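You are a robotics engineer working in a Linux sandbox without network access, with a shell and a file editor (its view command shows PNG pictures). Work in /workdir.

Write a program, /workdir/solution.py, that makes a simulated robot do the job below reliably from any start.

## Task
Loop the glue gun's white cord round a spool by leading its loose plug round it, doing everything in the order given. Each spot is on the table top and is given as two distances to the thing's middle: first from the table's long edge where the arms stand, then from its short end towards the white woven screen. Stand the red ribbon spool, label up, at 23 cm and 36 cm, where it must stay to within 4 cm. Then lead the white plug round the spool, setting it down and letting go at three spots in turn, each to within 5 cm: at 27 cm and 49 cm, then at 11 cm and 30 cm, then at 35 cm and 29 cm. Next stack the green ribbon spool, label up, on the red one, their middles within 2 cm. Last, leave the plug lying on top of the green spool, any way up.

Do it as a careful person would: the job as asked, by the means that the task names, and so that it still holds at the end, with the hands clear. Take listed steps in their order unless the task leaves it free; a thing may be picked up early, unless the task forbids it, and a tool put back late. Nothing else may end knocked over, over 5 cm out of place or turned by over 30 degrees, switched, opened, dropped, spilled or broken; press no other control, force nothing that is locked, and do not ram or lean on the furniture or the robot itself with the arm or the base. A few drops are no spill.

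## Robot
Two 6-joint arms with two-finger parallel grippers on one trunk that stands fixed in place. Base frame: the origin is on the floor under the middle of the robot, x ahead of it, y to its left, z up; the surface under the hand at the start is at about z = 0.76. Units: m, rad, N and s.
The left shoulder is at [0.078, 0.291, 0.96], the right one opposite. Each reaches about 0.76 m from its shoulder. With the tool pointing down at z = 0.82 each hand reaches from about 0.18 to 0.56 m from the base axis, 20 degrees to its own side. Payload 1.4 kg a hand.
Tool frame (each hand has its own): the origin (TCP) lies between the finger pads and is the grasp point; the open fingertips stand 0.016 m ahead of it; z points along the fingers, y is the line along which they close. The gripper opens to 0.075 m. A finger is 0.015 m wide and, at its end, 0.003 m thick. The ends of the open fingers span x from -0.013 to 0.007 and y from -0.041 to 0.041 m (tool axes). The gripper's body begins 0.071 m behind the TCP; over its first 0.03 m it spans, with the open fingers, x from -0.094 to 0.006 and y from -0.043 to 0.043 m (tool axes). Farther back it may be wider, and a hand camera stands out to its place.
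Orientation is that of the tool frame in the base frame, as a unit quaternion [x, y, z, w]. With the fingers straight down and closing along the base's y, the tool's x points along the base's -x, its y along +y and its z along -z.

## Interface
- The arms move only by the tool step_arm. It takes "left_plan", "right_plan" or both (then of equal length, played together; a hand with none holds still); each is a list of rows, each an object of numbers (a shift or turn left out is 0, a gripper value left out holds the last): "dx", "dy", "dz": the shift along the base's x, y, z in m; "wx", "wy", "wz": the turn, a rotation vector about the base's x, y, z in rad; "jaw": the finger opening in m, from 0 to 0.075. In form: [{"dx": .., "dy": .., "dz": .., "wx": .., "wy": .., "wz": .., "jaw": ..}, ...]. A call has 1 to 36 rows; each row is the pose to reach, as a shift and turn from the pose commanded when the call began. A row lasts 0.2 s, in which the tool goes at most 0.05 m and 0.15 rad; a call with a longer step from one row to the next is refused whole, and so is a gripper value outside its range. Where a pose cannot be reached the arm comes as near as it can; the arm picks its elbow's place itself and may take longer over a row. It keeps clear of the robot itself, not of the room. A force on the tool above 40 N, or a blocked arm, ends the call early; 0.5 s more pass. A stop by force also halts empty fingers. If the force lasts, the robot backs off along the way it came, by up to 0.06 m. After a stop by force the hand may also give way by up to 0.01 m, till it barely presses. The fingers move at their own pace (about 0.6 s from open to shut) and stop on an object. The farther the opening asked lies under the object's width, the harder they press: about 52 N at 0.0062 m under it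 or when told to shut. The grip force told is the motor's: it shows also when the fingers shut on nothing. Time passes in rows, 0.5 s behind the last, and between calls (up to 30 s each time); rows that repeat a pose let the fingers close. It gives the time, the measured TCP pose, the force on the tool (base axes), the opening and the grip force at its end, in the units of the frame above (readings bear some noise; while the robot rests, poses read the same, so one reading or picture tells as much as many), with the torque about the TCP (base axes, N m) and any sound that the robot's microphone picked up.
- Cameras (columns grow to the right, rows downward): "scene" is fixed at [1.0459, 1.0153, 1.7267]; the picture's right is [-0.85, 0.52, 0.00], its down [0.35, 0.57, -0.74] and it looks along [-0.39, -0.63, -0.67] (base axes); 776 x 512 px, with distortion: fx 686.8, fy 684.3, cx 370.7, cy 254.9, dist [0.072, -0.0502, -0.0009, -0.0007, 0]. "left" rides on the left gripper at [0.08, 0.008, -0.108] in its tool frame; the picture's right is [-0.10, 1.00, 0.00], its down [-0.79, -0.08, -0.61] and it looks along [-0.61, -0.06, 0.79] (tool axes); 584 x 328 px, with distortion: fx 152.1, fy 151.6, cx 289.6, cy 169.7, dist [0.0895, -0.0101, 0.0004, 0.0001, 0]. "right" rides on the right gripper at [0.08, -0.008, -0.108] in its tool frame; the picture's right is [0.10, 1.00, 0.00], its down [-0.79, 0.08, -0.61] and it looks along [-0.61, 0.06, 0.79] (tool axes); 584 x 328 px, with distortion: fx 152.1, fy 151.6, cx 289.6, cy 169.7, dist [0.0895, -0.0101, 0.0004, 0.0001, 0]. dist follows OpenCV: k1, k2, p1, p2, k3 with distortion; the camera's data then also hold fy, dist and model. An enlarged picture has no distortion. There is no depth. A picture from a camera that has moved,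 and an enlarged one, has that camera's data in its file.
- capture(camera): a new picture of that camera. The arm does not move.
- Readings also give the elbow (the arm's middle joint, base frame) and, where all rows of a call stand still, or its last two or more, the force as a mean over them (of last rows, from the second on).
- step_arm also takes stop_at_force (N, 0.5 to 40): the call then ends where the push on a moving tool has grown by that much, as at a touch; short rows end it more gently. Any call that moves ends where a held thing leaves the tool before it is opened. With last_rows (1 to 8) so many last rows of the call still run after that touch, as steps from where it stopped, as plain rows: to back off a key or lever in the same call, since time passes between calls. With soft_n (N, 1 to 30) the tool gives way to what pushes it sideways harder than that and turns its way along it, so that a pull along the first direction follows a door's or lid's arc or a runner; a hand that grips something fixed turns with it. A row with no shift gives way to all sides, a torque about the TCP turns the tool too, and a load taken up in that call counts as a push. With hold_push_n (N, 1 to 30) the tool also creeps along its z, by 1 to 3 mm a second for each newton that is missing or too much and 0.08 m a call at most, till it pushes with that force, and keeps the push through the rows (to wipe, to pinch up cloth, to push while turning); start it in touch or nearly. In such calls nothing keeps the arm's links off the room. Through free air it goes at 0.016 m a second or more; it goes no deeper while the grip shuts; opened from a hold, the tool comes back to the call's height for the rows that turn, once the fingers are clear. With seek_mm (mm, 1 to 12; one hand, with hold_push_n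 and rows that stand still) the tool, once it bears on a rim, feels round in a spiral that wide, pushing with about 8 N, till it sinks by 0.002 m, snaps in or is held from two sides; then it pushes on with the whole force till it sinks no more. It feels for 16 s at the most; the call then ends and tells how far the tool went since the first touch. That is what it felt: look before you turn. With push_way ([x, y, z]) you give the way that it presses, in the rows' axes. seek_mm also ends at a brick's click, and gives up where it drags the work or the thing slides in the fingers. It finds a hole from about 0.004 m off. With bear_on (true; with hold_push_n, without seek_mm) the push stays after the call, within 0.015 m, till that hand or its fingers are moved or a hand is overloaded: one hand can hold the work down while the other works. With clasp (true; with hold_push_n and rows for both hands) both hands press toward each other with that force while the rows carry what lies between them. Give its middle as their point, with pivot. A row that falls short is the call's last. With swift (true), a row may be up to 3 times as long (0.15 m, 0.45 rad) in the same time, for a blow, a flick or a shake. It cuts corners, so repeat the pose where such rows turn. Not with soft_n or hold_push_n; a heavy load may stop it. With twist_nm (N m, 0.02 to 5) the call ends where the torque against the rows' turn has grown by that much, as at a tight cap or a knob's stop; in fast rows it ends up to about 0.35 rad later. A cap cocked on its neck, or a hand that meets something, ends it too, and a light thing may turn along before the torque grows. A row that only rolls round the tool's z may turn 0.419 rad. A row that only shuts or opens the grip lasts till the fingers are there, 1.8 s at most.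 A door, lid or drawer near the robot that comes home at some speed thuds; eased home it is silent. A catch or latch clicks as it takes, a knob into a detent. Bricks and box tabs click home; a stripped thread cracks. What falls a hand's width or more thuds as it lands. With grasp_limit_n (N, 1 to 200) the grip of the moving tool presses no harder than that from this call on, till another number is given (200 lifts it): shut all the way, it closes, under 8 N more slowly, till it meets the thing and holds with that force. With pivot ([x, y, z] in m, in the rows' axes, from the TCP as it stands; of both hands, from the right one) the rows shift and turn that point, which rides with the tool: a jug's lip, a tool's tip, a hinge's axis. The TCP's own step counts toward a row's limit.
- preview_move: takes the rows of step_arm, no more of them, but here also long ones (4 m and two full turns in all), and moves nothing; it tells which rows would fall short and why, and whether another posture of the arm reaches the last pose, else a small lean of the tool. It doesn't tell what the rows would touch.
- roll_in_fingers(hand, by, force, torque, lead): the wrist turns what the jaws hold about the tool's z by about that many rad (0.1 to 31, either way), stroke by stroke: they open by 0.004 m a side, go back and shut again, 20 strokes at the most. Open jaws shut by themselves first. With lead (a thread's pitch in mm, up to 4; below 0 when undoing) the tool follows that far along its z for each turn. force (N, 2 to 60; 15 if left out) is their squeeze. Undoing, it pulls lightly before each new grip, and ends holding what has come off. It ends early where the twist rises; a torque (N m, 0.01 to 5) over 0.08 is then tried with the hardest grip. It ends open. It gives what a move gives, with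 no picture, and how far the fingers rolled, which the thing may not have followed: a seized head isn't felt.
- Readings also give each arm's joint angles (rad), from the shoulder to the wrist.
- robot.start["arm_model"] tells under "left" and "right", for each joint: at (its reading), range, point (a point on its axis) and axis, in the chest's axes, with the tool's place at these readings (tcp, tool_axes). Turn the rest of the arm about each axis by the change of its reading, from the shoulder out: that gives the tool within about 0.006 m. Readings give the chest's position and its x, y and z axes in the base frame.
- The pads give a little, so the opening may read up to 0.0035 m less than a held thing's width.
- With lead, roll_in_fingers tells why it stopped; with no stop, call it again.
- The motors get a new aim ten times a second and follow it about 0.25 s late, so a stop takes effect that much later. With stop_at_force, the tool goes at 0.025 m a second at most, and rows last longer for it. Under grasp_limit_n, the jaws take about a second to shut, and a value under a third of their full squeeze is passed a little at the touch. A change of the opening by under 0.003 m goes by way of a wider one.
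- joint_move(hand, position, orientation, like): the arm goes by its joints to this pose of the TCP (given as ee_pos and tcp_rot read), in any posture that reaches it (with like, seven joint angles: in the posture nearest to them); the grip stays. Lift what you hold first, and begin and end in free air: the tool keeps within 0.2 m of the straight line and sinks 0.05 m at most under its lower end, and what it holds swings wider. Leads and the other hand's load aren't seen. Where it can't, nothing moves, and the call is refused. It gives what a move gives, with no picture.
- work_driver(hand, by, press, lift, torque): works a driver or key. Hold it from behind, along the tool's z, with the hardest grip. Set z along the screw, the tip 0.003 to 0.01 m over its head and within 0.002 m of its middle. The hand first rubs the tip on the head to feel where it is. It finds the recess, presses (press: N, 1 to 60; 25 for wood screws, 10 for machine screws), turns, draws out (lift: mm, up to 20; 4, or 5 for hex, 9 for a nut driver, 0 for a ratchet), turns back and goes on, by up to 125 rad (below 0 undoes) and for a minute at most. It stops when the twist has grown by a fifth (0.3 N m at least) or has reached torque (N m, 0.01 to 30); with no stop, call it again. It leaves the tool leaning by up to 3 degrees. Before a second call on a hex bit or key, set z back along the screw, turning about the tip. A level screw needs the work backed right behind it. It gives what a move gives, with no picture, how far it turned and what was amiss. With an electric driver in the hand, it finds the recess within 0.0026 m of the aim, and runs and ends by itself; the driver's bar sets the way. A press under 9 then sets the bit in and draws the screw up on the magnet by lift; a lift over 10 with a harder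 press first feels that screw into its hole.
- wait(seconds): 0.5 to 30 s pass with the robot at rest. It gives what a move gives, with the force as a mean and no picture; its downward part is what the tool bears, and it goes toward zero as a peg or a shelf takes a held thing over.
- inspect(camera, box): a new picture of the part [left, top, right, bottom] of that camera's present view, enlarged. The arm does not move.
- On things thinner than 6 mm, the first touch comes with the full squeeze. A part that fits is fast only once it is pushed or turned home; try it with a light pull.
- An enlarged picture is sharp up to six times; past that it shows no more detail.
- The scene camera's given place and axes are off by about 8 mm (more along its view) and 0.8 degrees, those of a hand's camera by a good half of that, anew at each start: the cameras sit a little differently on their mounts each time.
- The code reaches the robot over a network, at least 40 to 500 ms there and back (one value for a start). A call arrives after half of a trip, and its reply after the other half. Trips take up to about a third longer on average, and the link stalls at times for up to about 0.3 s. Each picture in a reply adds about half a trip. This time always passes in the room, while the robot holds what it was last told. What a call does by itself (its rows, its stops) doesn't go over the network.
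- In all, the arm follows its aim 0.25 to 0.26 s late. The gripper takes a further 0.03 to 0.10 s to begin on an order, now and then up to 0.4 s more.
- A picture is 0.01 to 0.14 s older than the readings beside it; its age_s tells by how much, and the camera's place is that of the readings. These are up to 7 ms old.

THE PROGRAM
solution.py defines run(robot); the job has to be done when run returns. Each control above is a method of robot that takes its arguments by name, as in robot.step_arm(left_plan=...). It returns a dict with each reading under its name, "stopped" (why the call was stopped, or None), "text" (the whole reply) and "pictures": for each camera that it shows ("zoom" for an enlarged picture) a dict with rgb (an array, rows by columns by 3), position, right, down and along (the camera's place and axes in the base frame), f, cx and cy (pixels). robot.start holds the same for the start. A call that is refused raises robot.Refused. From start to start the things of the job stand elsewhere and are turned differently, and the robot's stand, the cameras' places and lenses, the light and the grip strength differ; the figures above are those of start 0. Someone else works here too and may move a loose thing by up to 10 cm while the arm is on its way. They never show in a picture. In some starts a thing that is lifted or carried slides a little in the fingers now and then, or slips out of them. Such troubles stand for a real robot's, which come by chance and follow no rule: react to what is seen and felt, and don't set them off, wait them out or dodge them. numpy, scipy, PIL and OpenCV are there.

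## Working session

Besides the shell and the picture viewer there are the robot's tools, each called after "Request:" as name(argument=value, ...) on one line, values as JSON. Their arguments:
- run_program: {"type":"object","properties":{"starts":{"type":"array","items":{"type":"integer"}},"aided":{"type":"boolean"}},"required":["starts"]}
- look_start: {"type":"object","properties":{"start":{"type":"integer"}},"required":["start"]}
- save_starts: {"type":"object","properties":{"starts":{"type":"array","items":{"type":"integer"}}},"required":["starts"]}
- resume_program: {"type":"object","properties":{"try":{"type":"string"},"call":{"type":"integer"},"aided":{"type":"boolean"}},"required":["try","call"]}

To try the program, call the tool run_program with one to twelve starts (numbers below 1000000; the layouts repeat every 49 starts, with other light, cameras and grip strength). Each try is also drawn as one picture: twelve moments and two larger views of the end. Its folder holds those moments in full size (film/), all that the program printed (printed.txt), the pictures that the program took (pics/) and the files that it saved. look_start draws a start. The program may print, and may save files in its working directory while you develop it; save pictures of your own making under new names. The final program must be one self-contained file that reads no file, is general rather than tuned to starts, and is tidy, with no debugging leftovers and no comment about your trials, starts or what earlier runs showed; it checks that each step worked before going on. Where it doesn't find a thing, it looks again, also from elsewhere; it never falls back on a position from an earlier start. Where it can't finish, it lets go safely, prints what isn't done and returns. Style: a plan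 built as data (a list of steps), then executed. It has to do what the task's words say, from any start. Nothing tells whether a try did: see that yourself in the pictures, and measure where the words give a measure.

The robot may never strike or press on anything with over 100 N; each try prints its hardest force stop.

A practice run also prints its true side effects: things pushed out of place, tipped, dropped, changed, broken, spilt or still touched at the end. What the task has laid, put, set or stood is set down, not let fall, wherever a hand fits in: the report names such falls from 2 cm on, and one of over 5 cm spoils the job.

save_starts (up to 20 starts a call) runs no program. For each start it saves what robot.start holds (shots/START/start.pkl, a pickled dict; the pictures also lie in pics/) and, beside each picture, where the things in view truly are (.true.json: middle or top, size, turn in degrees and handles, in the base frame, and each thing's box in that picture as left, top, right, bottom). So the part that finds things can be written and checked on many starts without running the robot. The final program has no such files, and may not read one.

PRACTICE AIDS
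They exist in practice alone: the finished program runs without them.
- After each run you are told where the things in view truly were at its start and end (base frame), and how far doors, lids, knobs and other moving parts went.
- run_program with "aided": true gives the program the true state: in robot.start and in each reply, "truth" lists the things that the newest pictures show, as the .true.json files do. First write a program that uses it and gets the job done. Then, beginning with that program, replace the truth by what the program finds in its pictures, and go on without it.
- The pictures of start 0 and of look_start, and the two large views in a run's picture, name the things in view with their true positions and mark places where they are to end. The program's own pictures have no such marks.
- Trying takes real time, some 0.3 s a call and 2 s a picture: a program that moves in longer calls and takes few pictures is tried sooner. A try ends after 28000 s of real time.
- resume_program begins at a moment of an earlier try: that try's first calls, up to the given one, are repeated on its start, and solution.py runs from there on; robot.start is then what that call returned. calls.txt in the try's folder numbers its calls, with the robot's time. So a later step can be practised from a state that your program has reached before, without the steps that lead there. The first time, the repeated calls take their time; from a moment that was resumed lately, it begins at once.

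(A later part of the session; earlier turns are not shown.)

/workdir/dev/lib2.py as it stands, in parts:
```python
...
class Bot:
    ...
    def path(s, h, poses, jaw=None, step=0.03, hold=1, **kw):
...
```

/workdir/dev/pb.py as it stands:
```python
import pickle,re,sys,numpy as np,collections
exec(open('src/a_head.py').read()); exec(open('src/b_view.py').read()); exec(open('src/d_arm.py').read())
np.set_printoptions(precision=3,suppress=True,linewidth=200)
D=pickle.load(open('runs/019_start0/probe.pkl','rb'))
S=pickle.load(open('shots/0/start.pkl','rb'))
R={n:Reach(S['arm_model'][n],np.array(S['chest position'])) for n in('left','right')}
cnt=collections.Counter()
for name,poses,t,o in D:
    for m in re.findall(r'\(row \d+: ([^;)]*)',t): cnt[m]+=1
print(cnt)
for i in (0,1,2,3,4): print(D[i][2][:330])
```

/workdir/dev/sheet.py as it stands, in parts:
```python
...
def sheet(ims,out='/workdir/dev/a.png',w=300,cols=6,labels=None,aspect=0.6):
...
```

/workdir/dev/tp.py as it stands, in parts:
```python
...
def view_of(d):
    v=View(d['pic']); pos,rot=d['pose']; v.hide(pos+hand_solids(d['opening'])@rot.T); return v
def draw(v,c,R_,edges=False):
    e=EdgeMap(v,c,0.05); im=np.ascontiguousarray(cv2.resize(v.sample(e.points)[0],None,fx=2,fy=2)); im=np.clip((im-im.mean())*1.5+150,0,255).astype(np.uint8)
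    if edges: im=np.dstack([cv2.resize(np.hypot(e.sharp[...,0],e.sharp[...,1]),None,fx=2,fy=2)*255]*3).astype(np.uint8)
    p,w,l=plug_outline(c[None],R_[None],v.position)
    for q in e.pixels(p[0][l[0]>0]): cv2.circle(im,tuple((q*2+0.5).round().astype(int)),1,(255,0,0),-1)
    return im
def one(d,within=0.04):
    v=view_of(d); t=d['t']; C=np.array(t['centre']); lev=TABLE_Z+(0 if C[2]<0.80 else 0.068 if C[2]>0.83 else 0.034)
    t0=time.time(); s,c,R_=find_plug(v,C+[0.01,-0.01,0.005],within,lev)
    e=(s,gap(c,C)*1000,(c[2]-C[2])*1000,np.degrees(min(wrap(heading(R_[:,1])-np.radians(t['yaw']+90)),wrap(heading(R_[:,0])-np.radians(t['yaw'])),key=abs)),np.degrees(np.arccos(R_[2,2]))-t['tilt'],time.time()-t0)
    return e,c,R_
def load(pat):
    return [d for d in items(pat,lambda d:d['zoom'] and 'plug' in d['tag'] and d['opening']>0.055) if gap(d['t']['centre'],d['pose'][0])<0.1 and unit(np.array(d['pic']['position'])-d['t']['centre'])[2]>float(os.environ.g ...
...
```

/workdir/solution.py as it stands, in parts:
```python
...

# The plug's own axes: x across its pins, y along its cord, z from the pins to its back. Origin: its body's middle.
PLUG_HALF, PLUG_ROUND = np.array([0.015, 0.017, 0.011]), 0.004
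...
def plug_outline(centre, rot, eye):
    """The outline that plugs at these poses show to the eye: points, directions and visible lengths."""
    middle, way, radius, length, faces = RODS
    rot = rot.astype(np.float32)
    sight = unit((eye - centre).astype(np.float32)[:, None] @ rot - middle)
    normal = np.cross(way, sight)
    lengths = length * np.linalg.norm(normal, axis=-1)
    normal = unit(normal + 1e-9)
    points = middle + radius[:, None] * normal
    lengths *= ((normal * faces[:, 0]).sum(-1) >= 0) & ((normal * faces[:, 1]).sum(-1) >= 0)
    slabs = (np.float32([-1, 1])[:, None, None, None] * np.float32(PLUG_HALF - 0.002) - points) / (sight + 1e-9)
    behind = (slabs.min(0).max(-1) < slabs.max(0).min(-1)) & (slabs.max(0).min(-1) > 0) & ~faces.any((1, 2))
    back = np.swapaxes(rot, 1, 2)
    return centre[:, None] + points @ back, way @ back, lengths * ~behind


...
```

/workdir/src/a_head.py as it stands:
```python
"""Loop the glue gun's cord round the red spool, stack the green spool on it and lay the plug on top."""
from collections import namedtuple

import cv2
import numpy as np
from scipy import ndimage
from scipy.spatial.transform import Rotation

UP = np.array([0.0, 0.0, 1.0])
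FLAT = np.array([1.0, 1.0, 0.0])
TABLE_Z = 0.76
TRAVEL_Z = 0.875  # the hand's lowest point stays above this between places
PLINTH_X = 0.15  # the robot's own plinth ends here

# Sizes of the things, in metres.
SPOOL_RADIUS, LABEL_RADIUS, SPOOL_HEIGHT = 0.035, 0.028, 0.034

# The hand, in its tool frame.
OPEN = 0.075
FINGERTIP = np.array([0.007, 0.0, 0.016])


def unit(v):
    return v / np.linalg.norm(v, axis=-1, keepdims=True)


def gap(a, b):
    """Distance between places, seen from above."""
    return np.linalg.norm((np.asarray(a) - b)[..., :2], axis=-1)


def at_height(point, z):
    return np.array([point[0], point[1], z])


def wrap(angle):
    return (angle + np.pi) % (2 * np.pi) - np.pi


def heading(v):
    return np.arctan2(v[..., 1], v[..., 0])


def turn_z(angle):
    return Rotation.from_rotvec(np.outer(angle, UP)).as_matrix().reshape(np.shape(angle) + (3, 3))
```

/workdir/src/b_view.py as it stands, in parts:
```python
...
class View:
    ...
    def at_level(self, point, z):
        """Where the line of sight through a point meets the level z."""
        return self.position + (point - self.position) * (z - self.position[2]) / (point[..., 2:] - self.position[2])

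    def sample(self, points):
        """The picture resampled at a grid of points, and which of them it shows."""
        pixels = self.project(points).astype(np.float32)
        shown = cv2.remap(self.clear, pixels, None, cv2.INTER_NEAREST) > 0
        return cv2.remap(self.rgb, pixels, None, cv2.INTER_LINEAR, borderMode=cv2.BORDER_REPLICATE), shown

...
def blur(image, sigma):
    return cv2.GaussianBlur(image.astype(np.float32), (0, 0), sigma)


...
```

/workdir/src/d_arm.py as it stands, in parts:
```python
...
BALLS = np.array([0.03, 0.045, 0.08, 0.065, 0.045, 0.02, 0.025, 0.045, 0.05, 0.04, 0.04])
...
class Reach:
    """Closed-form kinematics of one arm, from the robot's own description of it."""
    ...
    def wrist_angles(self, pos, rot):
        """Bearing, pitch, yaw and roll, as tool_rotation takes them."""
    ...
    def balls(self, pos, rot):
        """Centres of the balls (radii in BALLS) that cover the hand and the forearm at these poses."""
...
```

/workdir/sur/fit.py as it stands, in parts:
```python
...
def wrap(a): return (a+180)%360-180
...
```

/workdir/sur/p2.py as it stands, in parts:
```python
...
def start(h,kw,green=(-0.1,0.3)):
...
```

```bash
cd /workdir && cat >> dev/pb.py <<'EOF'
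print('----')
rows=[]
for name,poses,t,o in D:
    m=re.search(r'\(row (\d+): the arm would meet the robot',t)
    if m:
        k=int(m.group(1))-1; p,r=poses[k]; b=R[name].balls(p,r)
        s=1 if name=='left' else -1
        i=np.argmin(b[:,0]-BALLS)
        rows.append((p[2],s*p[1],name,k,p,np.degrees(R[name].wrist_angles(p,r)[1:]).round(),i,b[i]*[1,s,1],(b[i,0]-BALLS[i]).round(3)))
for r in sorted(rows,key=lambda r:r[:2]): print(r[2][0],r[4]*[1,1 if r[2]=='left' else -1,1],*r[5:])
EOF
python3 dev/pb.py | sed -n '/----/,$p'; python3 -c "
import pickle
S=pickle.load(open('/workdir/shots/0/start.pkl','rb'))
print(S.keys()); print(S['arm_model'].keys()); print(S['arm_model']['left'])"
```

```text
----
r [ 0.21  -0.207  0.79 ] [27. 18. 18.] 10 [0.182 0.021 1.085] 0.142
r [ 0.3   -0.179  0.79 ] [ 19. -19.  72.] 10 [0.191 0.02  1.087] 0.151
r [ 0.18  -0.168  0.79 ] [31. 12. 90.] 6 [ 0.104 -0.133  0.895] 0.079
l [ 0.25  -0.164  0.79 ] [15.  4. 48.] 10 [0.151 0.004 1.087] 0.111
r [ 0.17  -0.135  0.79 ] [ 4. 14. 92.] 6 [ 0.121 -0.152  0.914] 0.096
l [ 0.18  -0.134  0.79 ] [ 13. -11. -93.] 6 [ 0.118 -0.137  0.909] 0.093
r [ 0.23  -0.112  0.79 ] [  4.  17. -96.] 2 [ 0.185 -0.116  0.886] 0.105
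l [ 0.16  -0.104  0.79 ] [  5. -16. -65.] 6 [ 0.105 -0.083  0.911] 0.08
r [ 0.16  -0.084  0.79 ] [-0.  9. 70.] 6 [ 0.097 -0.083  0.909] 0.072
l [ 0.19  -0.053  0.79 ] [  1.   8. -30.] 6 [ 0.114 -0.004  0.89 ] 0.089
l [ 0.23  -0.051  0.79 ] [24.  1. -8.] 10 [0.152 0.115 1.139] 0.112
l [ 0.26  -0.048  0.79 ] [ 9. 19. 55.] 10 [0.134 0.06  1.115] 0.094
r [ 0.26  -0.034  0.79 ] [33. 19. 54.] 6 [0.168 0.025 0.868] 0.143
l [ 0.25  -0.024  0.79 ] [32. -3. 60.] 10 [0.131 0.153 1.141] 0.091
l [0.19  0.037 0.79 ] [ 19.   4. -35.] 6 [0.097 0.096 0.867] 0.072
r [0.23 0.04 0.79] [ 27.   3. -46.] 10 [0.12  0.191 1.153] 0.08
r [0.27  0.054 0.79 ] [ 34.  -7. -72.] 10 [0.12  0.195 1.142] 0.08
l [0.23  0.057 0.79 ] [ 9.  6. 38.] 10 [0.136 0.145 1.148] 0.096
l [0.18  0.071 0.79 ] [  3. -19.  11.] 10 [0.164 0.168 1.148] 0.124
l [0.19  0.074 0.79 ] [ 2. -9. 16.] 10 [0.155 0.155 1.149] 0.115
r [0.25  0.121 0.79 ] [ 11.   4. -82.] 10 [0.129 0.217 1.158] 0.089
r [0.18  0.136 0.79 ] [ -4.  15. -18.] 10 [0.163 0.194 1.151] 0.123
r [0.19  0.163 0.79 ] [-1.  6. 93.] 10 [0.13  0.263 1.158] 0.09
l [0.29  0.186 0.79 ] [ 32. -14.   3.] 10 [0.129 0.277 1.154] 0.089
l [0.27  0.189 0.79 ] [ 23.  -1. 110.] 10 [0.092 0.276 1.151] 0.052
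l [0.21  0.203 0.79 ] [16.  5. 24.] 10 [0.088 0.274 1.158] 0.048
l [0.24  0.255 0.79 ] [ 17. -22.  46.] 10 [0.093 0.298 1.157] 0.053
l [0.24  0.273 0.79 ] [21.  1. 75.] 10 [0.053 0.303 1.147] 0.013
l [0.22  0.289 0.79 ] [16.  8. 57.] 10 [0.059 0.301 1.15 ] 0.019
r [0.22  0.291 0.79 ] [10. 19. 13.] 10 [0.104 0.316 1.157] 0.064
l [0.2   0.292 0.79 ] [-5. -6. -6.] 6 [0.13  0.289 0.905] 0.105
l [0.23  0.301 0.79 ] [ 22. -17. -41.] 10 [0.058 0.299 1.147] 0.018
l [0.19  0.304 0.79 ] [ 6. 11. 15.] 10 [0.092 0.29  1.157] 0.052
l [0.2   0.317 0.79 ] [  6. -14.  79.] 10 [0.066 0.301 1.155] 0.026
l [0.21  0.323 0.79 ] [19. -6. 45.] 10 [0.038 0.299 1.146] -0.002
r [0.2  0.34 0.79] [ 2. 14. -3.] 10 [0.119 0.336 1.159] 0.079
r [0.22  0.366 0.79 ] [ 11. -14. -89.] 10 [0.076 0.298 1.15 ] 0.036
l [0.2   0.392 0.79 ] [ 2. 22. 87.] 10 [0.108 0.297 1.151] 0.068
r [ 0.17  -0.161  0.85 ] [22. -9. 58.] 6 [ 0.069 -0.11   0.922] 0.044
l [ 0.17  -0.065  0.85 ] [ 30.  -7. -57.] 6 [ 0.081 -0.001  0.928] 0.056
r [ 0.17  -0.062  0.85 ] [ 32. -18.  50.] 6 [0.06  0.001 0.895] 0.035
r [ 0.17  -0.062  0.85 ] [13.  0. 63.] 6 [ 0.082 -0.035  0.948] 0.057
l [ 0.17  -0.038  0.85 ] [ 19.  18. -72.] 6 [ 0.054 -0.019  0.916] 0.029
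l [ 0.19  -0.029  0.85 ] [-2.  4. 51.] 2 [ 0.144 -0.089  0.924] 0.064
r [ 0.19  -0.024  0.85 ] [ 22.  20. -81.] 2 [ 0.145 -0.014  0.946] 0.065
l [ 0.17  -0.023  0.85 ] [  5.  17. -50.] 6 [0.068 0.008 0.931] 0.043
r [ 0.18  -0.021  0.85 ] [ 19.  -5. 108.] 10 [0.107 0.198 1.174] 0.067
l [ 0.17  -0.018  0.85 ] [ 23. -19. -32.] 6 [0.108 0.071 0.93 ] 0.083
r [ 0.17  -0.014  0.85 ] [ -4. -22.  68.] 6 [ 0.058 -0.019  0.924] 0.033
r [0.17  0.077 0.85 ] [26. -4. 51.] 10 [0.073 0.279 1.171] 0.033
r [0.2   0.082 0.85 ] [ 25.  -9. -50.] 10 [0.073 0.262 1.171] 0.033
r [0.17  0.114 0.85 ] [14. -3. 26.] 10 [0.086 0.259 1.178] 0.046
l [0.18  0.121 0.85 ] [ 21.  11. -73.] 10 [0.055 0.307 1.164] 0.015
r [0.18  0.132 0.85 ] [ 19.  21. -28.] 10 [0.07  0.29  1.171] 0.03
l [0.18  0.141 0.85 ] [ 5. -6. 17.] 10 [0.106 0.243 1.181] 0.066
l [0.2   0.151 0.85 ] [33. -6. 79.] 10 [0.012 0.365 1.124] -0.028
r [0.18  0.182 0.85 ] [ 12.  14. -59.] 10 [0.049 0.31  1.165] 0.009
r [0.17  0.205 0.85 ] [ -5. -17.  37.] 6 [0.074 0.198 0.944] 0.049
l [0.18  0.214 0.85 ] [ 3.  9. 43.] 10 [0.065 0.293 1.169] 0.025
r [0.19  0.227 0.85 ] [16. -3. 96.] 10 [-0.026  0.325  1.123] -0.066
l [0.18  0.227 0.85 ] [-6. 10. 38.] 10 [0.087 0.262 1.174] 0.047
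l [0.18 0.25 0.85] [-0. 11. 36.] 10 [0.064 0.296 1.168] 0.024
r [0.21  0.273 0.85 ] [ 18.   3. 107.] 10 [-0.046  0.283  1.105] -0.086
l [0.24  0.294 0.85 ] [ 29.  15. -23.] 10 [0.004 0.31  1.143] -0.036
l [0.23  0.303 0.85 ] [ -1. -19.   8.] 10 [0.126 0.322 1.177] 0.086
l [0.19  0.307 0.85 ] [12. 12. 25.] 10 [0.018 0.316 1.151] -0.022
r [0.18  0.317 0.85 ] [ -3. -20.  80.] 10 [0.046 0.3   1.165] 0.006
l [0.2   0.329 0.85 ] [19. -4. 25.] 10 [0.001 0.291 1.145] -0.039
l [0.19  0.347 0.85 ] [ 31.  17. -45.] 10 [-0.069  0.271  1.078] -0.109
r [0.21  0.353 0.85 ] [ 24. -15. -25.] 10 [-0.009  0.303  1.136] -0.049
r [0.17  0.357 0.85 ] [ -3.  -7. -15.] 10 [0.09  0.307 1.173] 0.05
r [0.21  0.359 0.85 ] [ 23. -19. -23.] 10 [-0.003  0.305  1.138] -0.043
l [0.19  0.388 0.85 ] [ 18. -14. 104.] 10 [-0.015  0.249  1.122] -0.055
r [0.13  0.084 0.95 ] [55. -4. 14.] 10 [0.025 0.409 1.114] -0.015
l [0.18 0.33 0.95] [ 33. -11.  53.] 10 [-0.08   0.267  1.102] -0.12
r [0.2   0.344 0.95 ] [ 44. -19.  97.] 10 [-0.108  0.264  1.034] -0.148
l [0.15  0.384 0.95 ] [ -0. -54. 112.] 6 [0.016 0.377 0.954] -0.009
l [0.1   0.396 0.95 ] [ 25.  -3. -29.] 2 [0.066 0.423 1.047] -0.014
dict_keys(['stopped', 'text', 'time_s', 'left_ee_pos', 'left_tcp_rot', 'left_ft_force', 'left_moment', 'left_opening', 'left_grasp_force', 'left_joint angles', 'left_elbow', 'right_ee_pos', 'right_tcp_rot', 'right_ft_force', 'right_moment', 'right_opening', 'right_grasp_force', 'right_joint angles', 'right_elbow', 'chest position', 'chest axes', 'pictures', 'arm_model'])
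dict_keys(['left', 'right'])
{'at': [0.46042, 0.13177, 0.0, 1.59383, 1.4111, 1.5769, 0.45815], 'range': [[-2.58309, 3.01942], [-1.53589, 2.05949], [0.0, 0.0], [0.03491, 3.05433], [-1.53589, 1.53589], [0.03491, 3.10669], [-2.05949, 2.05949]], 'point': [[0.06, 0.3, -0.0409], [0.0779, 0.2911, 0.0], [0.0779, 0.2911, 0.0], [0.109, 0.2757, 0.2617], [0.3341, 0.164, 0.2832], [0.3698, 0.1463, 0.2094], [0.3347, 0.164, 0.1739]], 'axis': [[0.0, 0.0, -1.0], [0.4444, 0.8958, 0.0], [0.0, 0.0, 0.0], [0.4444, 0.8958, 0.0], [0.4444, 0.8958, 0.0], [0.8958, -0.4444, 0.005], [-0.0072, -0.0032, 1.0]], 'slides': [False, False, False, False, False, False, False], 'tcp': [0.2917, 0.1645, 0.0426], 'tool_axes': [[-1.0, 0.0024, -0.0072], [0.0024, 1.0, 0.0032], [0.0072, 0.0032, -1.0]]}
```

```bash
cd /workdir && cat > dev/pb2.py <<'EOF'
import pickle,re,sys,numpy as np
from scipy.optimize import differential_evolution
exec(open('src/a_head.py').read()); exec(open('src/b_view.py').read()); exec(open('src/d_arm.py').read())
np.set_printoptions(precision=3,suppress=True,linewidth=200)
D=pickle.load(open('runs/019_start0/probe.pkl','rb'))
S=pickle.load(open('shots/0/start.pkl','rb'))
R={n:Reach(S['arm_model'][n],np.array(S['chest position'])) for n in('left','right')}
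B=[];L=[];I=[]
for n,(name,poses,t,o) in enumerate(D):
    m=re.search(r'short: row ([\d, ]+)',t); bad=set(int(x)-1 for x in m.group(1).split(',')) if m else set()
    mb=re.search(r'\(row (\d+): the arm would meet the robot',t); k=int(mb.group(1))-1 if mb else None
    s=1 if name=='left' else -1
    for i,(p,r) in enumerate(poses):
        if i in bad and i!=k: continue
        if i!=k and i+1 in bad: continue
        B.append(R[name].balls(p,r)*[1,s,1]); L.append(i==k); I.append((n,i))
B=np.array(B);L=np.array(L); print(len(B),L.sum())
def parts(q,B):
    a,b,R0,h,c,w,Rw=q
    box=lambda *d: np.linalg.norm(np.maximum(np.stack(d,-1),0),axis=-1)+np.minimum(np.max(d,0),0)
    g=gap(B,np.array([0.06,0.3,0]))
    return np.stack([(box(B[...,0]-a,B[...,2]-b)-BALLS).min(-1),(box(g-R0,B[...,2]-h)-BALLS)[:,:8].min(-1),(box(B[...,0]-c,abs(B[...,1])-w)-BALLS).min(-1),g[:,7]-Rw],-1)
def cost(q):
    d=parts(q,B).min(-1); return (np.minimum(np.maximum(d[L],0),0.03)*3).sum()+np.minimum(np.maximum(-d[~L],0),0.03).sum()
r=differential_evolution(cost,[(0.03,0.16),(0.8,0.98),(0.0,0.12),(0.85,1.3),(0,0.16),(0,0.2),(0.02,0.2)],maxiter=40,popsize=12,seed=1,polish=False)
print(r.x,r.fun); P=parts(r.x,B); d=P.min(-1)
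print(np.sort(d[L])); print(np.sort(d[~L])[:60]); print(np.bincount(P[L].argmin(1)))
for j in np.where(L&(d>0.012))[0]: print(I[j],P[j],B[j,0],B[j,7])
EOF
python3 dev/pb2.py
```

```text
2541 78
[0.152 0.841 0.053 0.961 0.    0.    0.054] 0.6530990431615555
[-0.04  -0.037 -0.036 -0.033 -0.03  -0.03  -0.03  -0.024 -0.023 -0.023 -0.023 -0.022 -0.022 -0.022 -0.021 -0.021 -0.021 -0.02  -0.02  -0.019 -0.019 -0.016 -0.016 -0.016 -0.015 -0.014 -0.014 -0.014
 -0.013 -0.013 -0.013 -0.012 -0.012 -0.011 -0.01  -0.009 -0.009 -0.009 -0.009 -0.009 -0.009 -0.009 -0.009 -0.009 -0.009 -0.009 -0.009 -0.008 -0.007 -0.006 -0.005 -0.005 -0.005 -0.005 -0.004 -0.003
 -0.003 -0.003 -0.001 -0.001 -0.    -0.    -0.    -0.    -0.    -0.    -0.    -0.     0.004  0.005  0.007  0.007  0.007  0.008  0.009  0.009  0.011  0.02 ]
[-0.035 -0.028 -0.023 -0.02  -0.02  -0.015 -0.015 -0.015 -0.014 -0.013 -0.012 -0.012 -0.01  -0.01  -0.01  -0.009 -0.009 -0.008 -0.007 -0.007 -0.007 -0.007 -0.006 -0.005 -0.005 -0.005 -0.005 -0.005
 -0.005 -0.004 -0.004 -0.004 -0.004 -0.004 -0.004 -0.003 -0.003 -0.003 -0.003 -0.002 -0.002 -0.002 -0.002 -0.002 -0.002 -0.002 -0.001 -0.001 -0.001 -0.001 -0.001 -0.001 -0.001 -0.    -0.    -0.
  0.     0.     0.     0.001]
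[58 17  0  3]
(8, 25) [0.079 0.02  0.094 0.061] [0.13  0.084 0.95 ] [0.095 0.19  1.081]
```

```bash
cd /workdir/dev && cat plugset.py tp.py br2.py stages.py && STEEP=0.5 timeout 500 python3 tp.py '01[678]*' 3 | tail -30
```

```text
import sys,glob; sys.path.insert(0,'/workdir/dev')
from sheet import *
for f in ('a_head','b_view','d_arm'): exec(open(f'/workdir/src/{f}.py').read())
def items(pattern,pred=lambda d:True):
    for run in sorted(glob.glob('/workdir/runs/'+pattern)):
        try: D=data(run)
        except Exception: continue
        for i,d in enumerate(D):
            t=[t for t in d['truth'] if t['name']=='glue gun plug']
            if d['cam']!='scene' and t and pred(d):
                d['t']=t[0]; d['name']=run.split('/')[-1].replace('start','')+f':{i}'; yield d
if __name__=='__main__':
    I=[d for d in items(sys.argv[1],lambda d:d['zoom'] and 'plug' in d['tag'] and d['opening']>0.055) if gap(d['t']['centre'],d['pose'][0])<0.1]
    print(len(I)); I=I[::int(sys.argv[2])][:30]
    sheet([d['pic']['rgb'] for d in I],w=330,cols=6,labels=[f"{d['name']} t{d['t']['tilt']}" for d in I],aspect=0.57)
import os; os.environ['OMP_NUM_THREADS']='1'
from plugset import *
import time
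exec(open('/workdir/src/c_plug.py').read()); cv2.setNumThreads(1)
def view_of(d):
    v=View(d['pic']); pos,rot=d['pose']; v.hide(pos+hand_solids(d['opening'])@rot.T); return v
def draw(v,c,R_,edges=False):
    e=EdgeMap(v,c,0.05); im=np.ascontiguousarray(cv2.resize(v.sample(e.points)[0],None,fx=2,fy=2)); im=np.clip((im-im.mean())*1.5+150,0,255).astype(np.uint8)
    if edges: im=np.dstack([cv2.resize(np.hypot(e.sharp[...,0],e.sharp[...,1]),None,fx=2,fy=2)*255]*3).astype(np.uint8)
    p,w,l=plug_outline(c[None],R_[None],v.position)
    for q in e.pixels(p[0][l[0]>0]): cv2.circle(im,tuple((q*2+0.5).round().astype(int)),1,(255,0,0),-1)
    return im
def one(d,within=0.04):
    v=view_of(d); t=d['t']; C=np.array(t['centre']); lev=TABLE_Z+(0 if C[2]<0.80 else 0.068 if C[2]>0.83 else 0.034)
    t0=time.time(); s,c,R_=find_plug(v,C+[0.01,-0.01,0.005],within,lev)
    e=(s,gap(c,C)*1000,(c[2]-C[2])*1000,np.degrees(min(wrap(heading(R_[:,1])-np.radians(t['yaw']+90)),wrap(heading(R_[:,0])-np.radians(t['yaw'])),key=abs)),np.degrees(np.arccos(R_[2,2]))-t['tilt'],time.time()-t0)
    return e,c,R_
def load(pat):
    return [d for d in items(pat,lambda d:d['zoom'] and 'plug' in d['tag'] and d['opening']>0.055) if gap(d['t']['centre'],d['pose'][0])<0.1 and unit(np.array(d['pic']['position'])-d['t']['centre'])[2]>float(os.environ.get('STEEP',0))]
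if __name__=='__main__':
    I=load(sys.argv[1])[::int(sys.argv[2])]; r=[one(d) for d in I]; E=np.array([x[0] for x in r])
    bad=(E[:,1]>25)|(abs(E[:,3])>20)|(abs(E[:,4])>25); print(len(I),'bad',bad.sum(),'median',np.median(abs(E),0).round(2),'score pct',np.percentile(E[~bad,0],[0,10,50]).round(2),'bad scores',E[bad,0].round(2))
    k=list(np.nonzero(bad)[0][:16]); k+=list(np.nonzero(~bad)[0])[:24-len(k)]
    sheet([draw(view_of(I[i]),*r[i][1:],edges=len(sys.argv)>3) for i in k],w=240,cols=8,aspect=1,labels=[I[i]['name']+' %.2f %.0f %.0f'%(E[i,0],E[i,3],E[i,4]) for i in k])
import sys,re,numpy as np
np.set_printoptions(precision=1,suppress=True)
for run in sys.argv[1:]:
    print('==',run); o=None; out=[]; txt=0
    for l in open(run+'/log.txt').read().split('\n'):
        if l.startswith('origin'): o=np.array(l[l.index('[')+1:l.index(']')].split(),float)
        m=re.match(r'(\S+) plug (\[.*?\]) (\S+) (\S+) (\[.*?\]\]|\[\])',l)
        if m:
            p=(np.array(eval(m[2]))-o)*100; sp=[(np.array(s)-o)*100 for s in eval(m[5])]; sp=[s for s in sp if np.hypot(*s[:2])<15]
            out.append(f"{m[1]}({p[0]:.0f},{p[1]:.0f},{p[2]:.0f} {(float(m[3])-270+180)%360-180:.0f}/{m[4]})"+('' if '.' in m[1] else ''.join(f'<{s[0]:.1f},{s[1]:.1f}>' for s in sp)+' c'+l.split()[-1]))
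            if '.' not in m[1]: print(*out); out=[]
        elif 'TEXT' in l:
            if not txt: out.append('!'+re.sub(r'.*row \d+: ','',l)[:34])
            txt=1; continue
        elif 'STOP' in l: out.append('!'+l[17:50])
        elif '  opening 0.0 ' in l: out.append('MISS')
        elif 'UNFIN' in l: out.append(l)
        elif '  plan' in l: out.append(l[7]+'%.1f'%float(l.split()[2])+re.sub(r'[. ]+',' ',l[l.index('['):]))
        txt=0
    print(*out)
import sys; sys.path.insert(0,'/workdir/dev')
from sheet import *
for f in ('a_head','b_view'): exec(open(f'/workdir/src/{f}.py').read())
ims=[];L=[]; tags=sys.argv[1].split(',')
for r in sys.argv[2:]:
  D=data(r)
  for t in tags:
    d=[d for d in D if d['cam']=='scene' and d['tag']==t]
    if not d: ims.append(np.zeros((10,10,3))); L.append(''); continue
    d=d[-1]; v=View(d['pic']); c=v.project(np.array([0.55,0.03,0.76])).astype(int)
    ims.append(np.pad(v.rgb,((200,200),(200,200),(0,0)))[c[1]+200-100:c[1]+200+100,c[0]+200-160:c[0]+200+160]); L.append(r[5:]+' '+t)
sheet(ims,w=400,cols=len(tags),labels=L,aspect=0.625)
37 bad 19 median [ 0.46 10.02  3.24  4.5   6.6   0.92] score pct [0.25 0.39 0.47] bad scores [0.38 0.5  0.65 0.19 0.5  0.53 0.32 0.27 0.48 0.45 0.51 0.38 0.43 0.51
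 0.43 0.54 0.42 0.59 0.18]
```

View /workdir/start0/pics/000_scene.png

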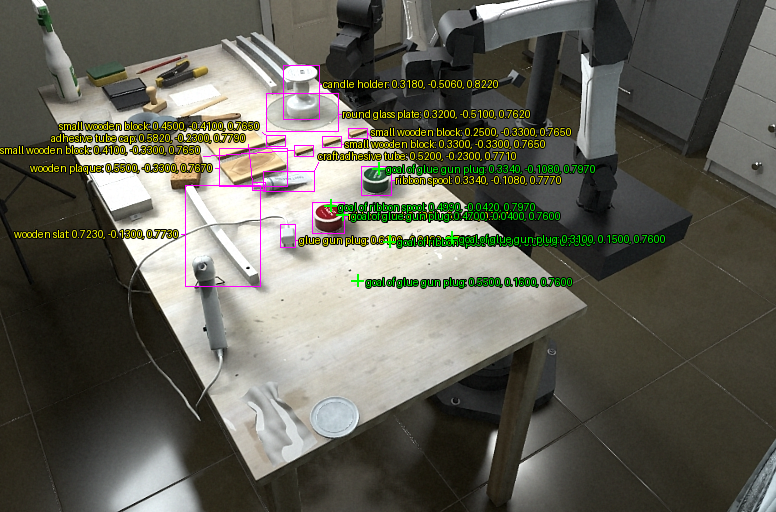

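View /workdir/dev/a.png

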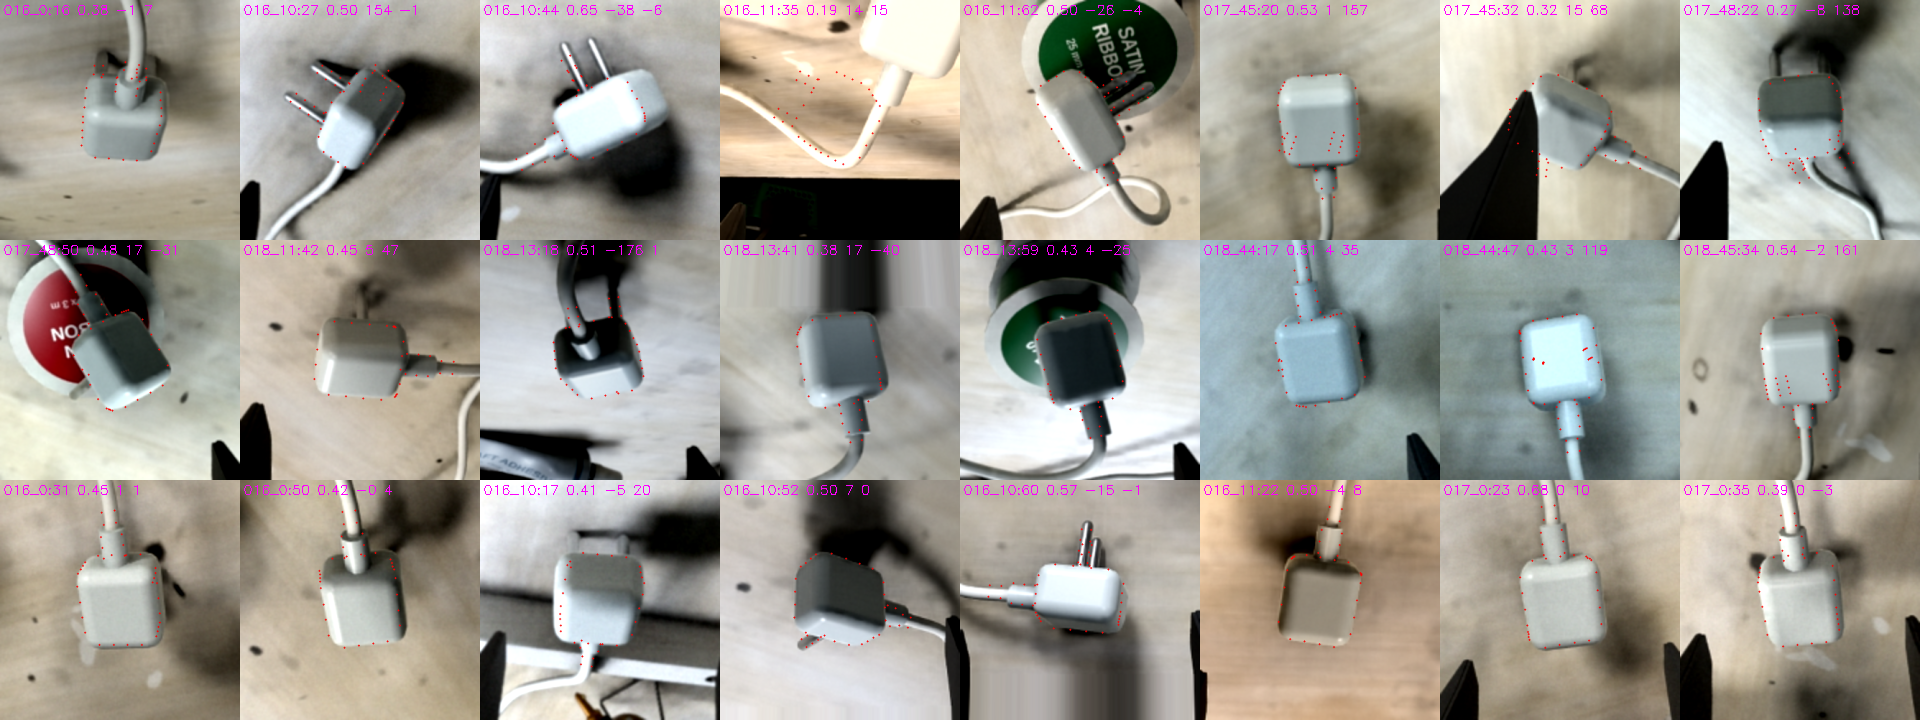

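```bash
cd /workdir && cp src/c_plug.py dev/c_plug_old.py && cat > src/c_plug.py <<'EOF'
# The plug's own axes: x across its pins, y along its cord, z from the pins to its back. Origin: its body's middle.
PLUG_HALF, PLUG_ROUND = np.array([0.015, 0.017, 0.011]), 0.004
PIN_PLACE, PIN_LENGTH, SLEEVE_RADIUS, SLEEVE_LENGTH = 0.0095, 0.019, 0.0042, 0.014
Plug = namedtuple("Plug", "score centre rot")


def plug_rods():
    """The plug as short round rods: middle, direction, radius, length and the two faces they join."""
    rods = []

    def add(a, b, radius, count, faces=np.zeros((2, 3))):
        a, b = np.array(a), np.array(b)
        for part in (np.arange(count) + 0.5) / count:
            for side in (-1, 1):
                rods.append((a + part * (b - a), side * unit(b - a), radius, np.linalg.norm(b - a) / count, faces))

    core = PLUG_HALF - PLUG_ROUND
    for i in range(3):
        along, u, v = np.roll(np.eye(3), -i, axis=0)
        for faces in np.array([(u, v), (u, -v), (-u, v), (-u, -v)]):
            add((faces.sum(0) - 1.1 * along) * core, (faces.sum(0) + 1.1 * along) * core, PLUG_ROUND, 4, faces)
    root, end = PLUG_HALF[1], PLUG_HALF[1] + SLEEVE_LENGTH
    add((0, root, 0), (0, end, 0), SLEEVE_RADIUS, 3)
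    add((0, end, 0), (0, end + 0.01, 0), 0.0025, 2)
    for x in (-PIN_PLACE, PIN_PLACE):
        add((x, 0, -PLUG_HALF[2]), (x, 0, -PLUG_HALF[2] - PIN_LENGTH), 0.002, 4)
    return [np.array(part, np.float32) for part in zip(*rods)]


def plug_marks():
    """Points on the body's bare faces and on its rounded creases: place, direction (none on a face), faces."""
    middle, way, radius, _, faces = (part[::4] for part in RODS)
    marks = [(m + r * unit(f.sum(0)), w, f) for m, w, r, f in zip(middle, way, radius, faces) if f.any()]
    for face in np.array([(1, 0, 0), (-1, 0, 0), (0, -1, 0), (0, 0, 1)]):
        for a, b in np.mgrid[-1:2, -1:2].reshape(2, -1).T:
            inside = 0.75 * (a * np.roll(face, 1) + b * np.roll(face, 2)) * (PLUG_HALF - PLUG_ROUND)
            marks.append((face * PLUG_HALF + inside, np.zeros(3), (face, face)))
    return [np.array(part, np.float32) for part in zip(*marks)]


RODS = plug_rods()
MARKS = plug_marks()


def plug_extent(rot, way):
    """How far plugs so turned reach from their middle in a direction."""
    return (RODS[2] + (way @ rot) @ RODS[0].T).max(-1)


def plug_outline(centre, rot, eye):
    """The outline that plugs at these poses show to the eye: points, directions and visible lengths."""
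    middle, way, radius, length, faces = RODS
    rot = rot.astype(np.float32)
    sight = unit((eye - centre).astype(np.float32)[:, None] @ rot - middle)
    normal = np.cross(way, sight)
    lengths = length * np.linalg.norm(normal, axis=-1)
    normal = unit(normal + 1e-9)
    points = middle + radius[:, None] * normal
    lengths *= ((normal * faces[:, 0]).sum(-1) >= 0) & ((normal * faces[:, 1]).sum(-1) >= 0)
    slabs = (np.float32([-1, 1])[:, None, None, None] * np.float32(PLUG_HALF - 0.002) - points) / (sight + 1e-9)
    behind = (slabs.min(0).max(-1) < slabs.max(0).min(-1)) & (slabs.max(0).min(-1) > 0) & ~faces.any((1, 2))
    back = np.swapaxes(rot, 1, 2)
    return centre[:, None] + points @ back, way @ back, lengths * ~behind


class EdgeMap:
    """The sharp edges and the shading of a view, on a plane through a point and square to the line of sight."""

    STEP = 0.0006

    def __init__(self, view, centre, half):
        self.eye, self.half = view.position, round(half / self.STEP)
        sight = unit(centre - self.eye)
        across = unit(np.cross(view.axes[1], sight))
        self.axes = np.array([across, np.cross(sight, across), sight])
        self.focal = np.linalg.norm(centre - self.eye) / self.STEP
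        rows, cols = np.mgrid[-self.half:self.half + 1, -self.half:self.half + 1] * self.STEP
        self.points = centre + cols[..., None] * self.axes[0] + rows[..., None] * self.axes[1]
        rgb, shown = view.sample(self.points)
        tone = np.log(rgb + 10)
        tone = np.dstack([tone.mean(2), tone[..., 2] - tone[..., 0]])
        fine, middle, coarse = (np.array(np.gradient(blur(tone, sigma), axis=(0, 1))) for sigma in (0.9, 2.0, 4.0))
        b, a = fine * np.clip(1 - (fine * coarse).sum(0) / ((fine * fine).sum(0) + 1e-9), 0, 1)
        aa, bb, ab = (a * a).sum(2), (b * b).sum(2), (a * b).sum(2)
        noise = max(2.5 * np.sqrt(np.median((aa + bb)[shown])), 0.003) if shown.any() else 1.0
        norm = np.maximum(aa + bb, 0.8 * ndimage.maximum_filter(aa + bb, 3)) + noise ** 2
        self.sharp = np.dstack([(aa - bb) / norm, 2 * ab / norm, np.ones_like(norm)]).astype(np.float32) * shown[..., None]
        self.soft = blur(self.sharp, 1.6) * np.float32([1.4, 1.4, 1])
        b, a = middle[..., 0]
        norm = a * a + b * b + 0.007 ** 2
        self.shade = np.dstack([(a * a - b * b) / norm, 2 * a * b / norm, 0.5 - (a * a + b * b) / norm])
        self.shade = (self.shade * shown[..., None]).astype(np.float32)

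    def pixels(self, points):
        local = (points - self.eye) @ self.axes.T
        return (local[..., :2] / local[..., 2:] * self.focal + self.half).astype(np.float32)

    def lines(self, points, ways):
        """Pixels of short lines, and the factors that turn a map's first two layers into the evidence for them."""
        pixels = self.pixels(points)
        angle = 2 * heading(self.pixels(points + 0.002 * ways) - pixels)
        return pixels, np.stack([-np.cos(angle), -np.sin(angle)], -1)

    def outline(self, centre, rot):
        """Pixels along the outlines of plugs at these poses, with their factors and their weights."""
        points, ways, lengths = plug_outline(centre, rot, self.eye)
        kept = np.argsort(-lengths, axis=1)[:, :56, None]
        points, ways, lengths = (np.take_along_axis(part, kept, 1) for part in (points, ways, lengths[..., None]))
        return (*self.lines(points, ways), lengths[..., 0] / 0.1)

    def match(self, centre, rot, soft=False):
        """How well the edges and the shading agree with plugs at these poses."""
        pixels, factors, weight = self.outline(centre, rot)
        found = cv2.remap(self.soft if soft else self.sharp, pixels, None, cv2.INTER_LINEAR)
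        score = (((found[..., :2] * factors).sum(-1) - 0.25 * found[..., 2]) * weight).sum(-1)
        place, way, faces = MARKS
        back = np.swapaxes(rot, 1, 2)
        facing = np.einsum("nk,mfk->nmf", (unit(self.eye - centre)[:, None] @ rot)[:, 0], faces).min(-1)
        pixels, factors = self.lines(centre[:, None] + place @ back, way @ back)
        found = cv2.remap(self.shade, pixels, None, cv2.INTER_LINEAR)
        crease = 0.06 * np.clip(facing / 0.3 - 0.5, 0, 1) * ((found[..., :2] * factors).sum(-1) - 0.3)
        face = 0.04 * np.clip(facing / 0.7 - 0.4, 0, 1) * found[..., 2]
        return score + np.where(way.any(1), crease, face).sum(-1)

    def scan(self, centre, rots, within):
        """For each orientation, the best score of the outline alone and its place within a distance of centre."""
        reach, angles = round(within / self.STEP / 2), np.arange(16) * np.pi / 8
        kinds = np.stack([np.cos(angles), np.sin(angles), np.full(16, -0.25)]).astype(np.float32)
        layers = np.moveaxis(self.sharp @ kinds, 2, 0)
        layers = np.array([blur(ndimage.maximum_filter(layer, 3), 1.0)[::2, ::2] for layer in layers])
        windows = np.lib.stride_tricks.sliding_window_view(layers, (2 * reach + 1,) * 2, (1, 2))
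        pixels, factors, weight = self.outline(centre + np.zeros((len(rots), 1)), rots)
        cols, rows = np.moveaxis(np.clip((pixels / 2).round().astype(int) - reach, 0, windows.shape[1] - 1), 2, 0)
        found = []
        for kind, row, col, share, rot in zip((factors @ kinds[:2]).argmax(-1), rows, cols, weight, rots):
            score = np.tensordot(share.astype(np.float32), windows[kind, row, col], 1)
            down, right = np.array(np.unravel_index(score.argmax(), score.shape)) - reach
            found.append(Plug(score.max(), centre + 2 * self.STEP * (right * self.axes[0] + down * self.axes[1]), rot))
        return found


def refine_plug(edges, plug, level, stages):
    """Improve a pose of the plug by ever finer random trials; poses in which it rests on the level are favoured."""
    def score(centres, rots, soft=False):
        lifted = centres[:, 2] - level - plug_extent(rots, -UP)
        strain = (rots[:, 2, 1] / 0.45) ** 2 + (1 - rots[:, 2, 2]) + np.minimum((lifted / 0.012) ** 2, 6)
        return edges.match(centres, rots, soft) - 0.02 * strain

    _, centre, rot = plug
    spread = np.array([0.0012, 0.0012, min(0.04 * edges.focal * edges.STEP, 0.008), 0.17, 0.17, 0.17])
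    for stage in stages:
        steps = np.random.default_rng(stage).standard_normal((80, 6)) * spread * 0.92 ** stage
        frame = np.array([*edges.axes[:2], unit(centre - edges.eye)])
        scores = score(centre + steps[:, :3] @ frame, Rotation.from_rotvec(steps[:, 3:]).as_matrix() @ rot, stage < 6)
        step = steps[np.argsort(-scores)[:6]].mean(0)
        centre, rot = centre + step[:3] @ frame, Rotation.from_rotvec(step[3:]).as_matrix() @ rot
    return Plug(score(centre[None], rot[None])[0], centre, rot)


def best_apart(plugs, count):
    """The best of these poses, leaving out those that are much like a better one."""
    kept = []
    for plug in sorted(plugs, key=lambda plug: -plug.score):
        if len(kept) < count and all(gap(plug.centre, o.centre) > 0.01 or np.trace(plug.rot.T @ o.rot) < 2.65 for o in kept):
            kept.append(plug)
    return kept


def find_plug(view, guess, within, level, like=None):
    """The plug on a level within a distance of the guess; turned much like a given orientation, if there is one."""
    grid = np.meshgrid(np.arange(0, 360, 12), (-20, 0, 20, 45), (0, -20, 20, -45, 45, -65, 65, -90, 90, 180))
    rots = Rotation.from_euler("ZXY", np.stack(grid, -1).reshape(-1, 3), degrees=True).as_matrix()
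    if like is not None:
        rots = Rotation.from_rotvec(0.17 * np.mgrid[-1:2, -1:2, -1:2].reshape(3, -1).T).as_matrix() @ like
    guess = view.at_level(guess, level + 0.025)
    for within, rots, count in ((within, rots[::1 if like is not None else 3], 8), (0.012, rots, 16)):
        edges = EdgeMap(view, guess, within + 0.05)
        starts = [plug._replace(centre=view.at_level(plug.centre, level + plug_extent(plug.rot, -UP)))
                  for plug in best_apart(edges.scan(guess, rots, within), count)]
        found = best_apart([refine_plug(edges, plug, level, range(0, 10, 2)) for plug in starts], 4)
        guess = found[0].centre
    return best_apart([refine_plug(edges, plug, level, range(2, 18)) for plug in found], 1)[0]


EOF
cd dev; STEEP=0.5 timeout 500 python3 tp.py '01[678]*' 3 | tail -30
```

```text
37 bad 12 median [ 0.52 11.66  5.76  4.07  4.05  1.62] score pct [0.39 0.45 0.56] bad scores [0.37 0.7  0.44 0.39 0.19 0.24 0.52 0.3  0.35 0.59 0.67 0.16]
```

View /workdir/dev/a.png

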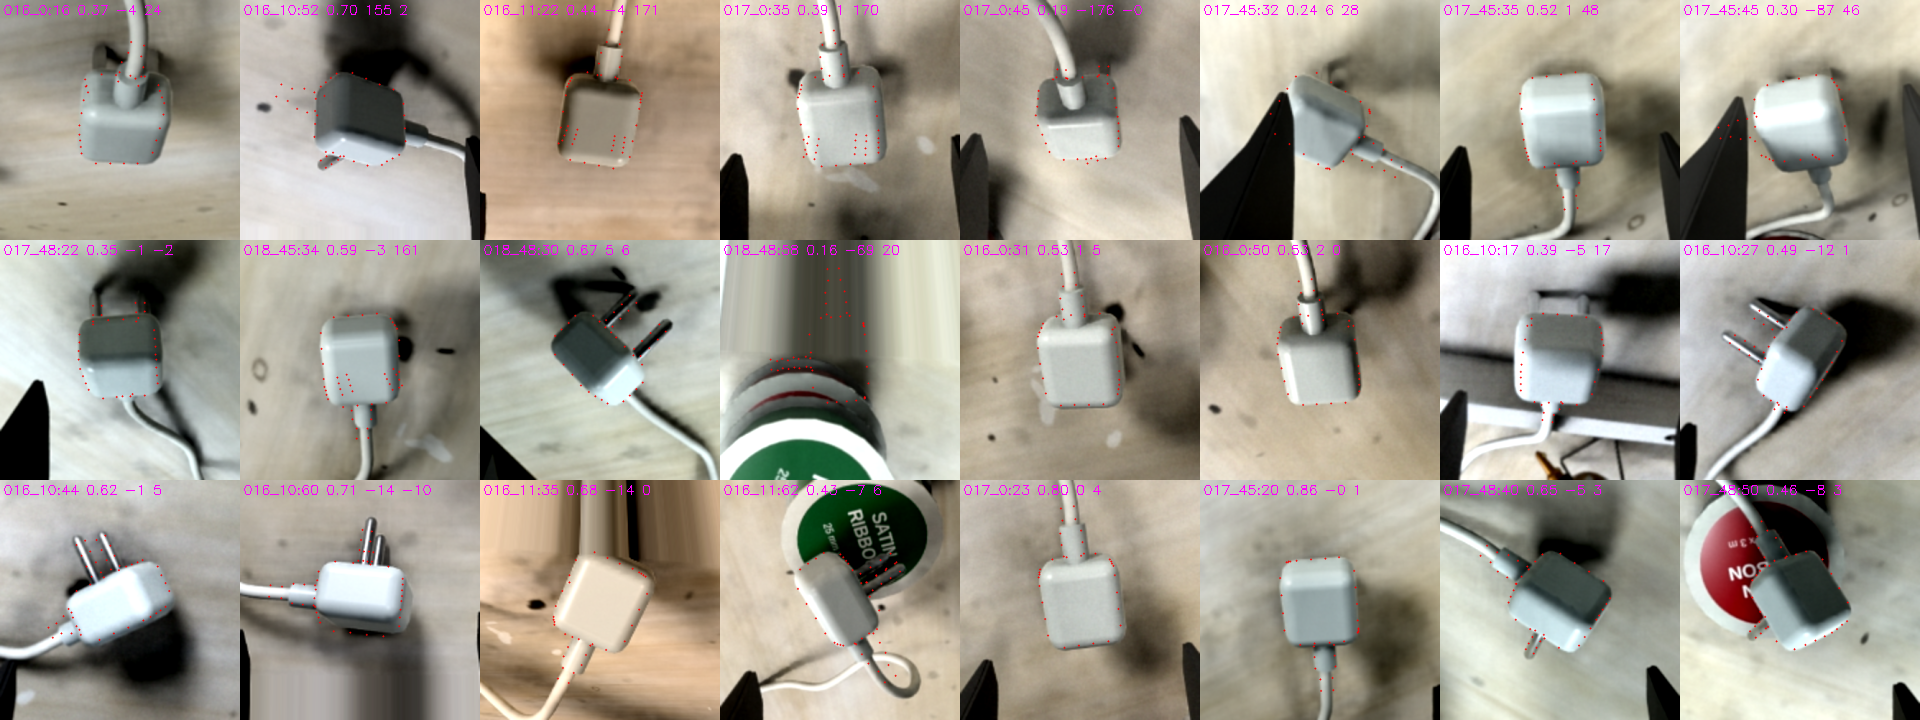

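```bash
cd /workdir/dev && cat > tp2.py <<'EOF'
from tp import *
from multiprocessing import Pool
def truth_fit(d):
    v=view_of(d); t=d['t']; C=np.array(t['centre']); lev=TABLE_Z+(0 if C[2]<0.80 else 0.068 if C[2]>0.83 else 0.034)
    best=None
    for az in ([0] if t['tilt']<12 else range(0,360,45)):
        ax=turn_z(np.radians(az))[:,0]; R0=Rotation.from_rotvec(ax*np.radians(t['tilt'])).as_matrix()@turn_z(np.radians(t['yaw']))
        p=find_plug(v,C+[0,0,0.006],0.03,lev,R0)
        if abs(np.degrees(np.arccos(p.rot[2,2]))-t['tilt'])<25 and (best is None or p.score>best.score): best=p
    return best,v,C,lev
I=load('01[678]*')
def ref(i): return truth_fit(I[i])[0]
def new(i):
    d=I[i]; v=view_of(d); C=np.array(d['t']['centre']); lev=TABLE_Z+(0 if C[2]<0.80 else 0.068 if C[2]>0.83 else 0.034)
    t0=time.time(); p=find_plug(v,C+[0.01,-0.01,0.005],0.04,lev); return tuple(p),time.time()-t0
if __name__=='__main__':
    import pickle
    with Pool(2) as P:
        if not os.path.exists('ref.pkl'): pickle.dump([None if r is None else tuple(r) for r in P.map(ref,range(len(I)))],open('ref.pkl','wb'))
        R=pickle.load(open('ref.pkl','rb')); N=P.map(new,range(len(I)))
    rows=[]
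    for i,(r,(n,t)) in enumerate(zip(R,N)):
        if r is None or r[0]<0.25: continue
        ang=np.degrees(Rotation.from_matrix(r[2].T@n[2]).magnitude()); yaw=np.degrees(wrap(heading(r[2][:,1])-heading(n[2][:,1])))
        rows.append((i,r[0],n[0],ang,yaw,gap(r[1],n[1])*1000,t,unit(np.array(I[i]['pic']['position'])-r[1])[2]))
    E=np.array(rows); bad=E[:,3]>25
    print(len(I),len(E),'bad',bad.sum(),'of which search fail',(bad&(E[:,2]<E[:,1])).sum(),'yaw bad',(abs(E[:,4])>20).sum(),'pos bad',(E[:,5]>12).sum(),'time',E[:,6].mean().round(2),'score',np.percentile(E[:,2],[0,5,50]).round(2))
    k=E[bad][:24]
    ims=[];L=[]
    for row in k[:12]:
        i=int(row[0]); v=view_of(I[i]); ims+=[draw(v,*R[i][1:]),draw(v,*N[i][0][1:])]; L+=[f"{I[i]['name']} T{row[1]:.2f}",f"{row[2]:.2f} a{row[3]:.0f} y{row[4]:.0f}"]
    sheet(ims,w=200,cols=8,aspect=1,labels=L)
EOF
STEEP=0.5 timeout 570 python3 tp2.py
```

```text
109 100 bad 16 of which search fail 9 yaw bad 6 pos bad 1 time 1.56 score [0.19 0.34 0.52]
```

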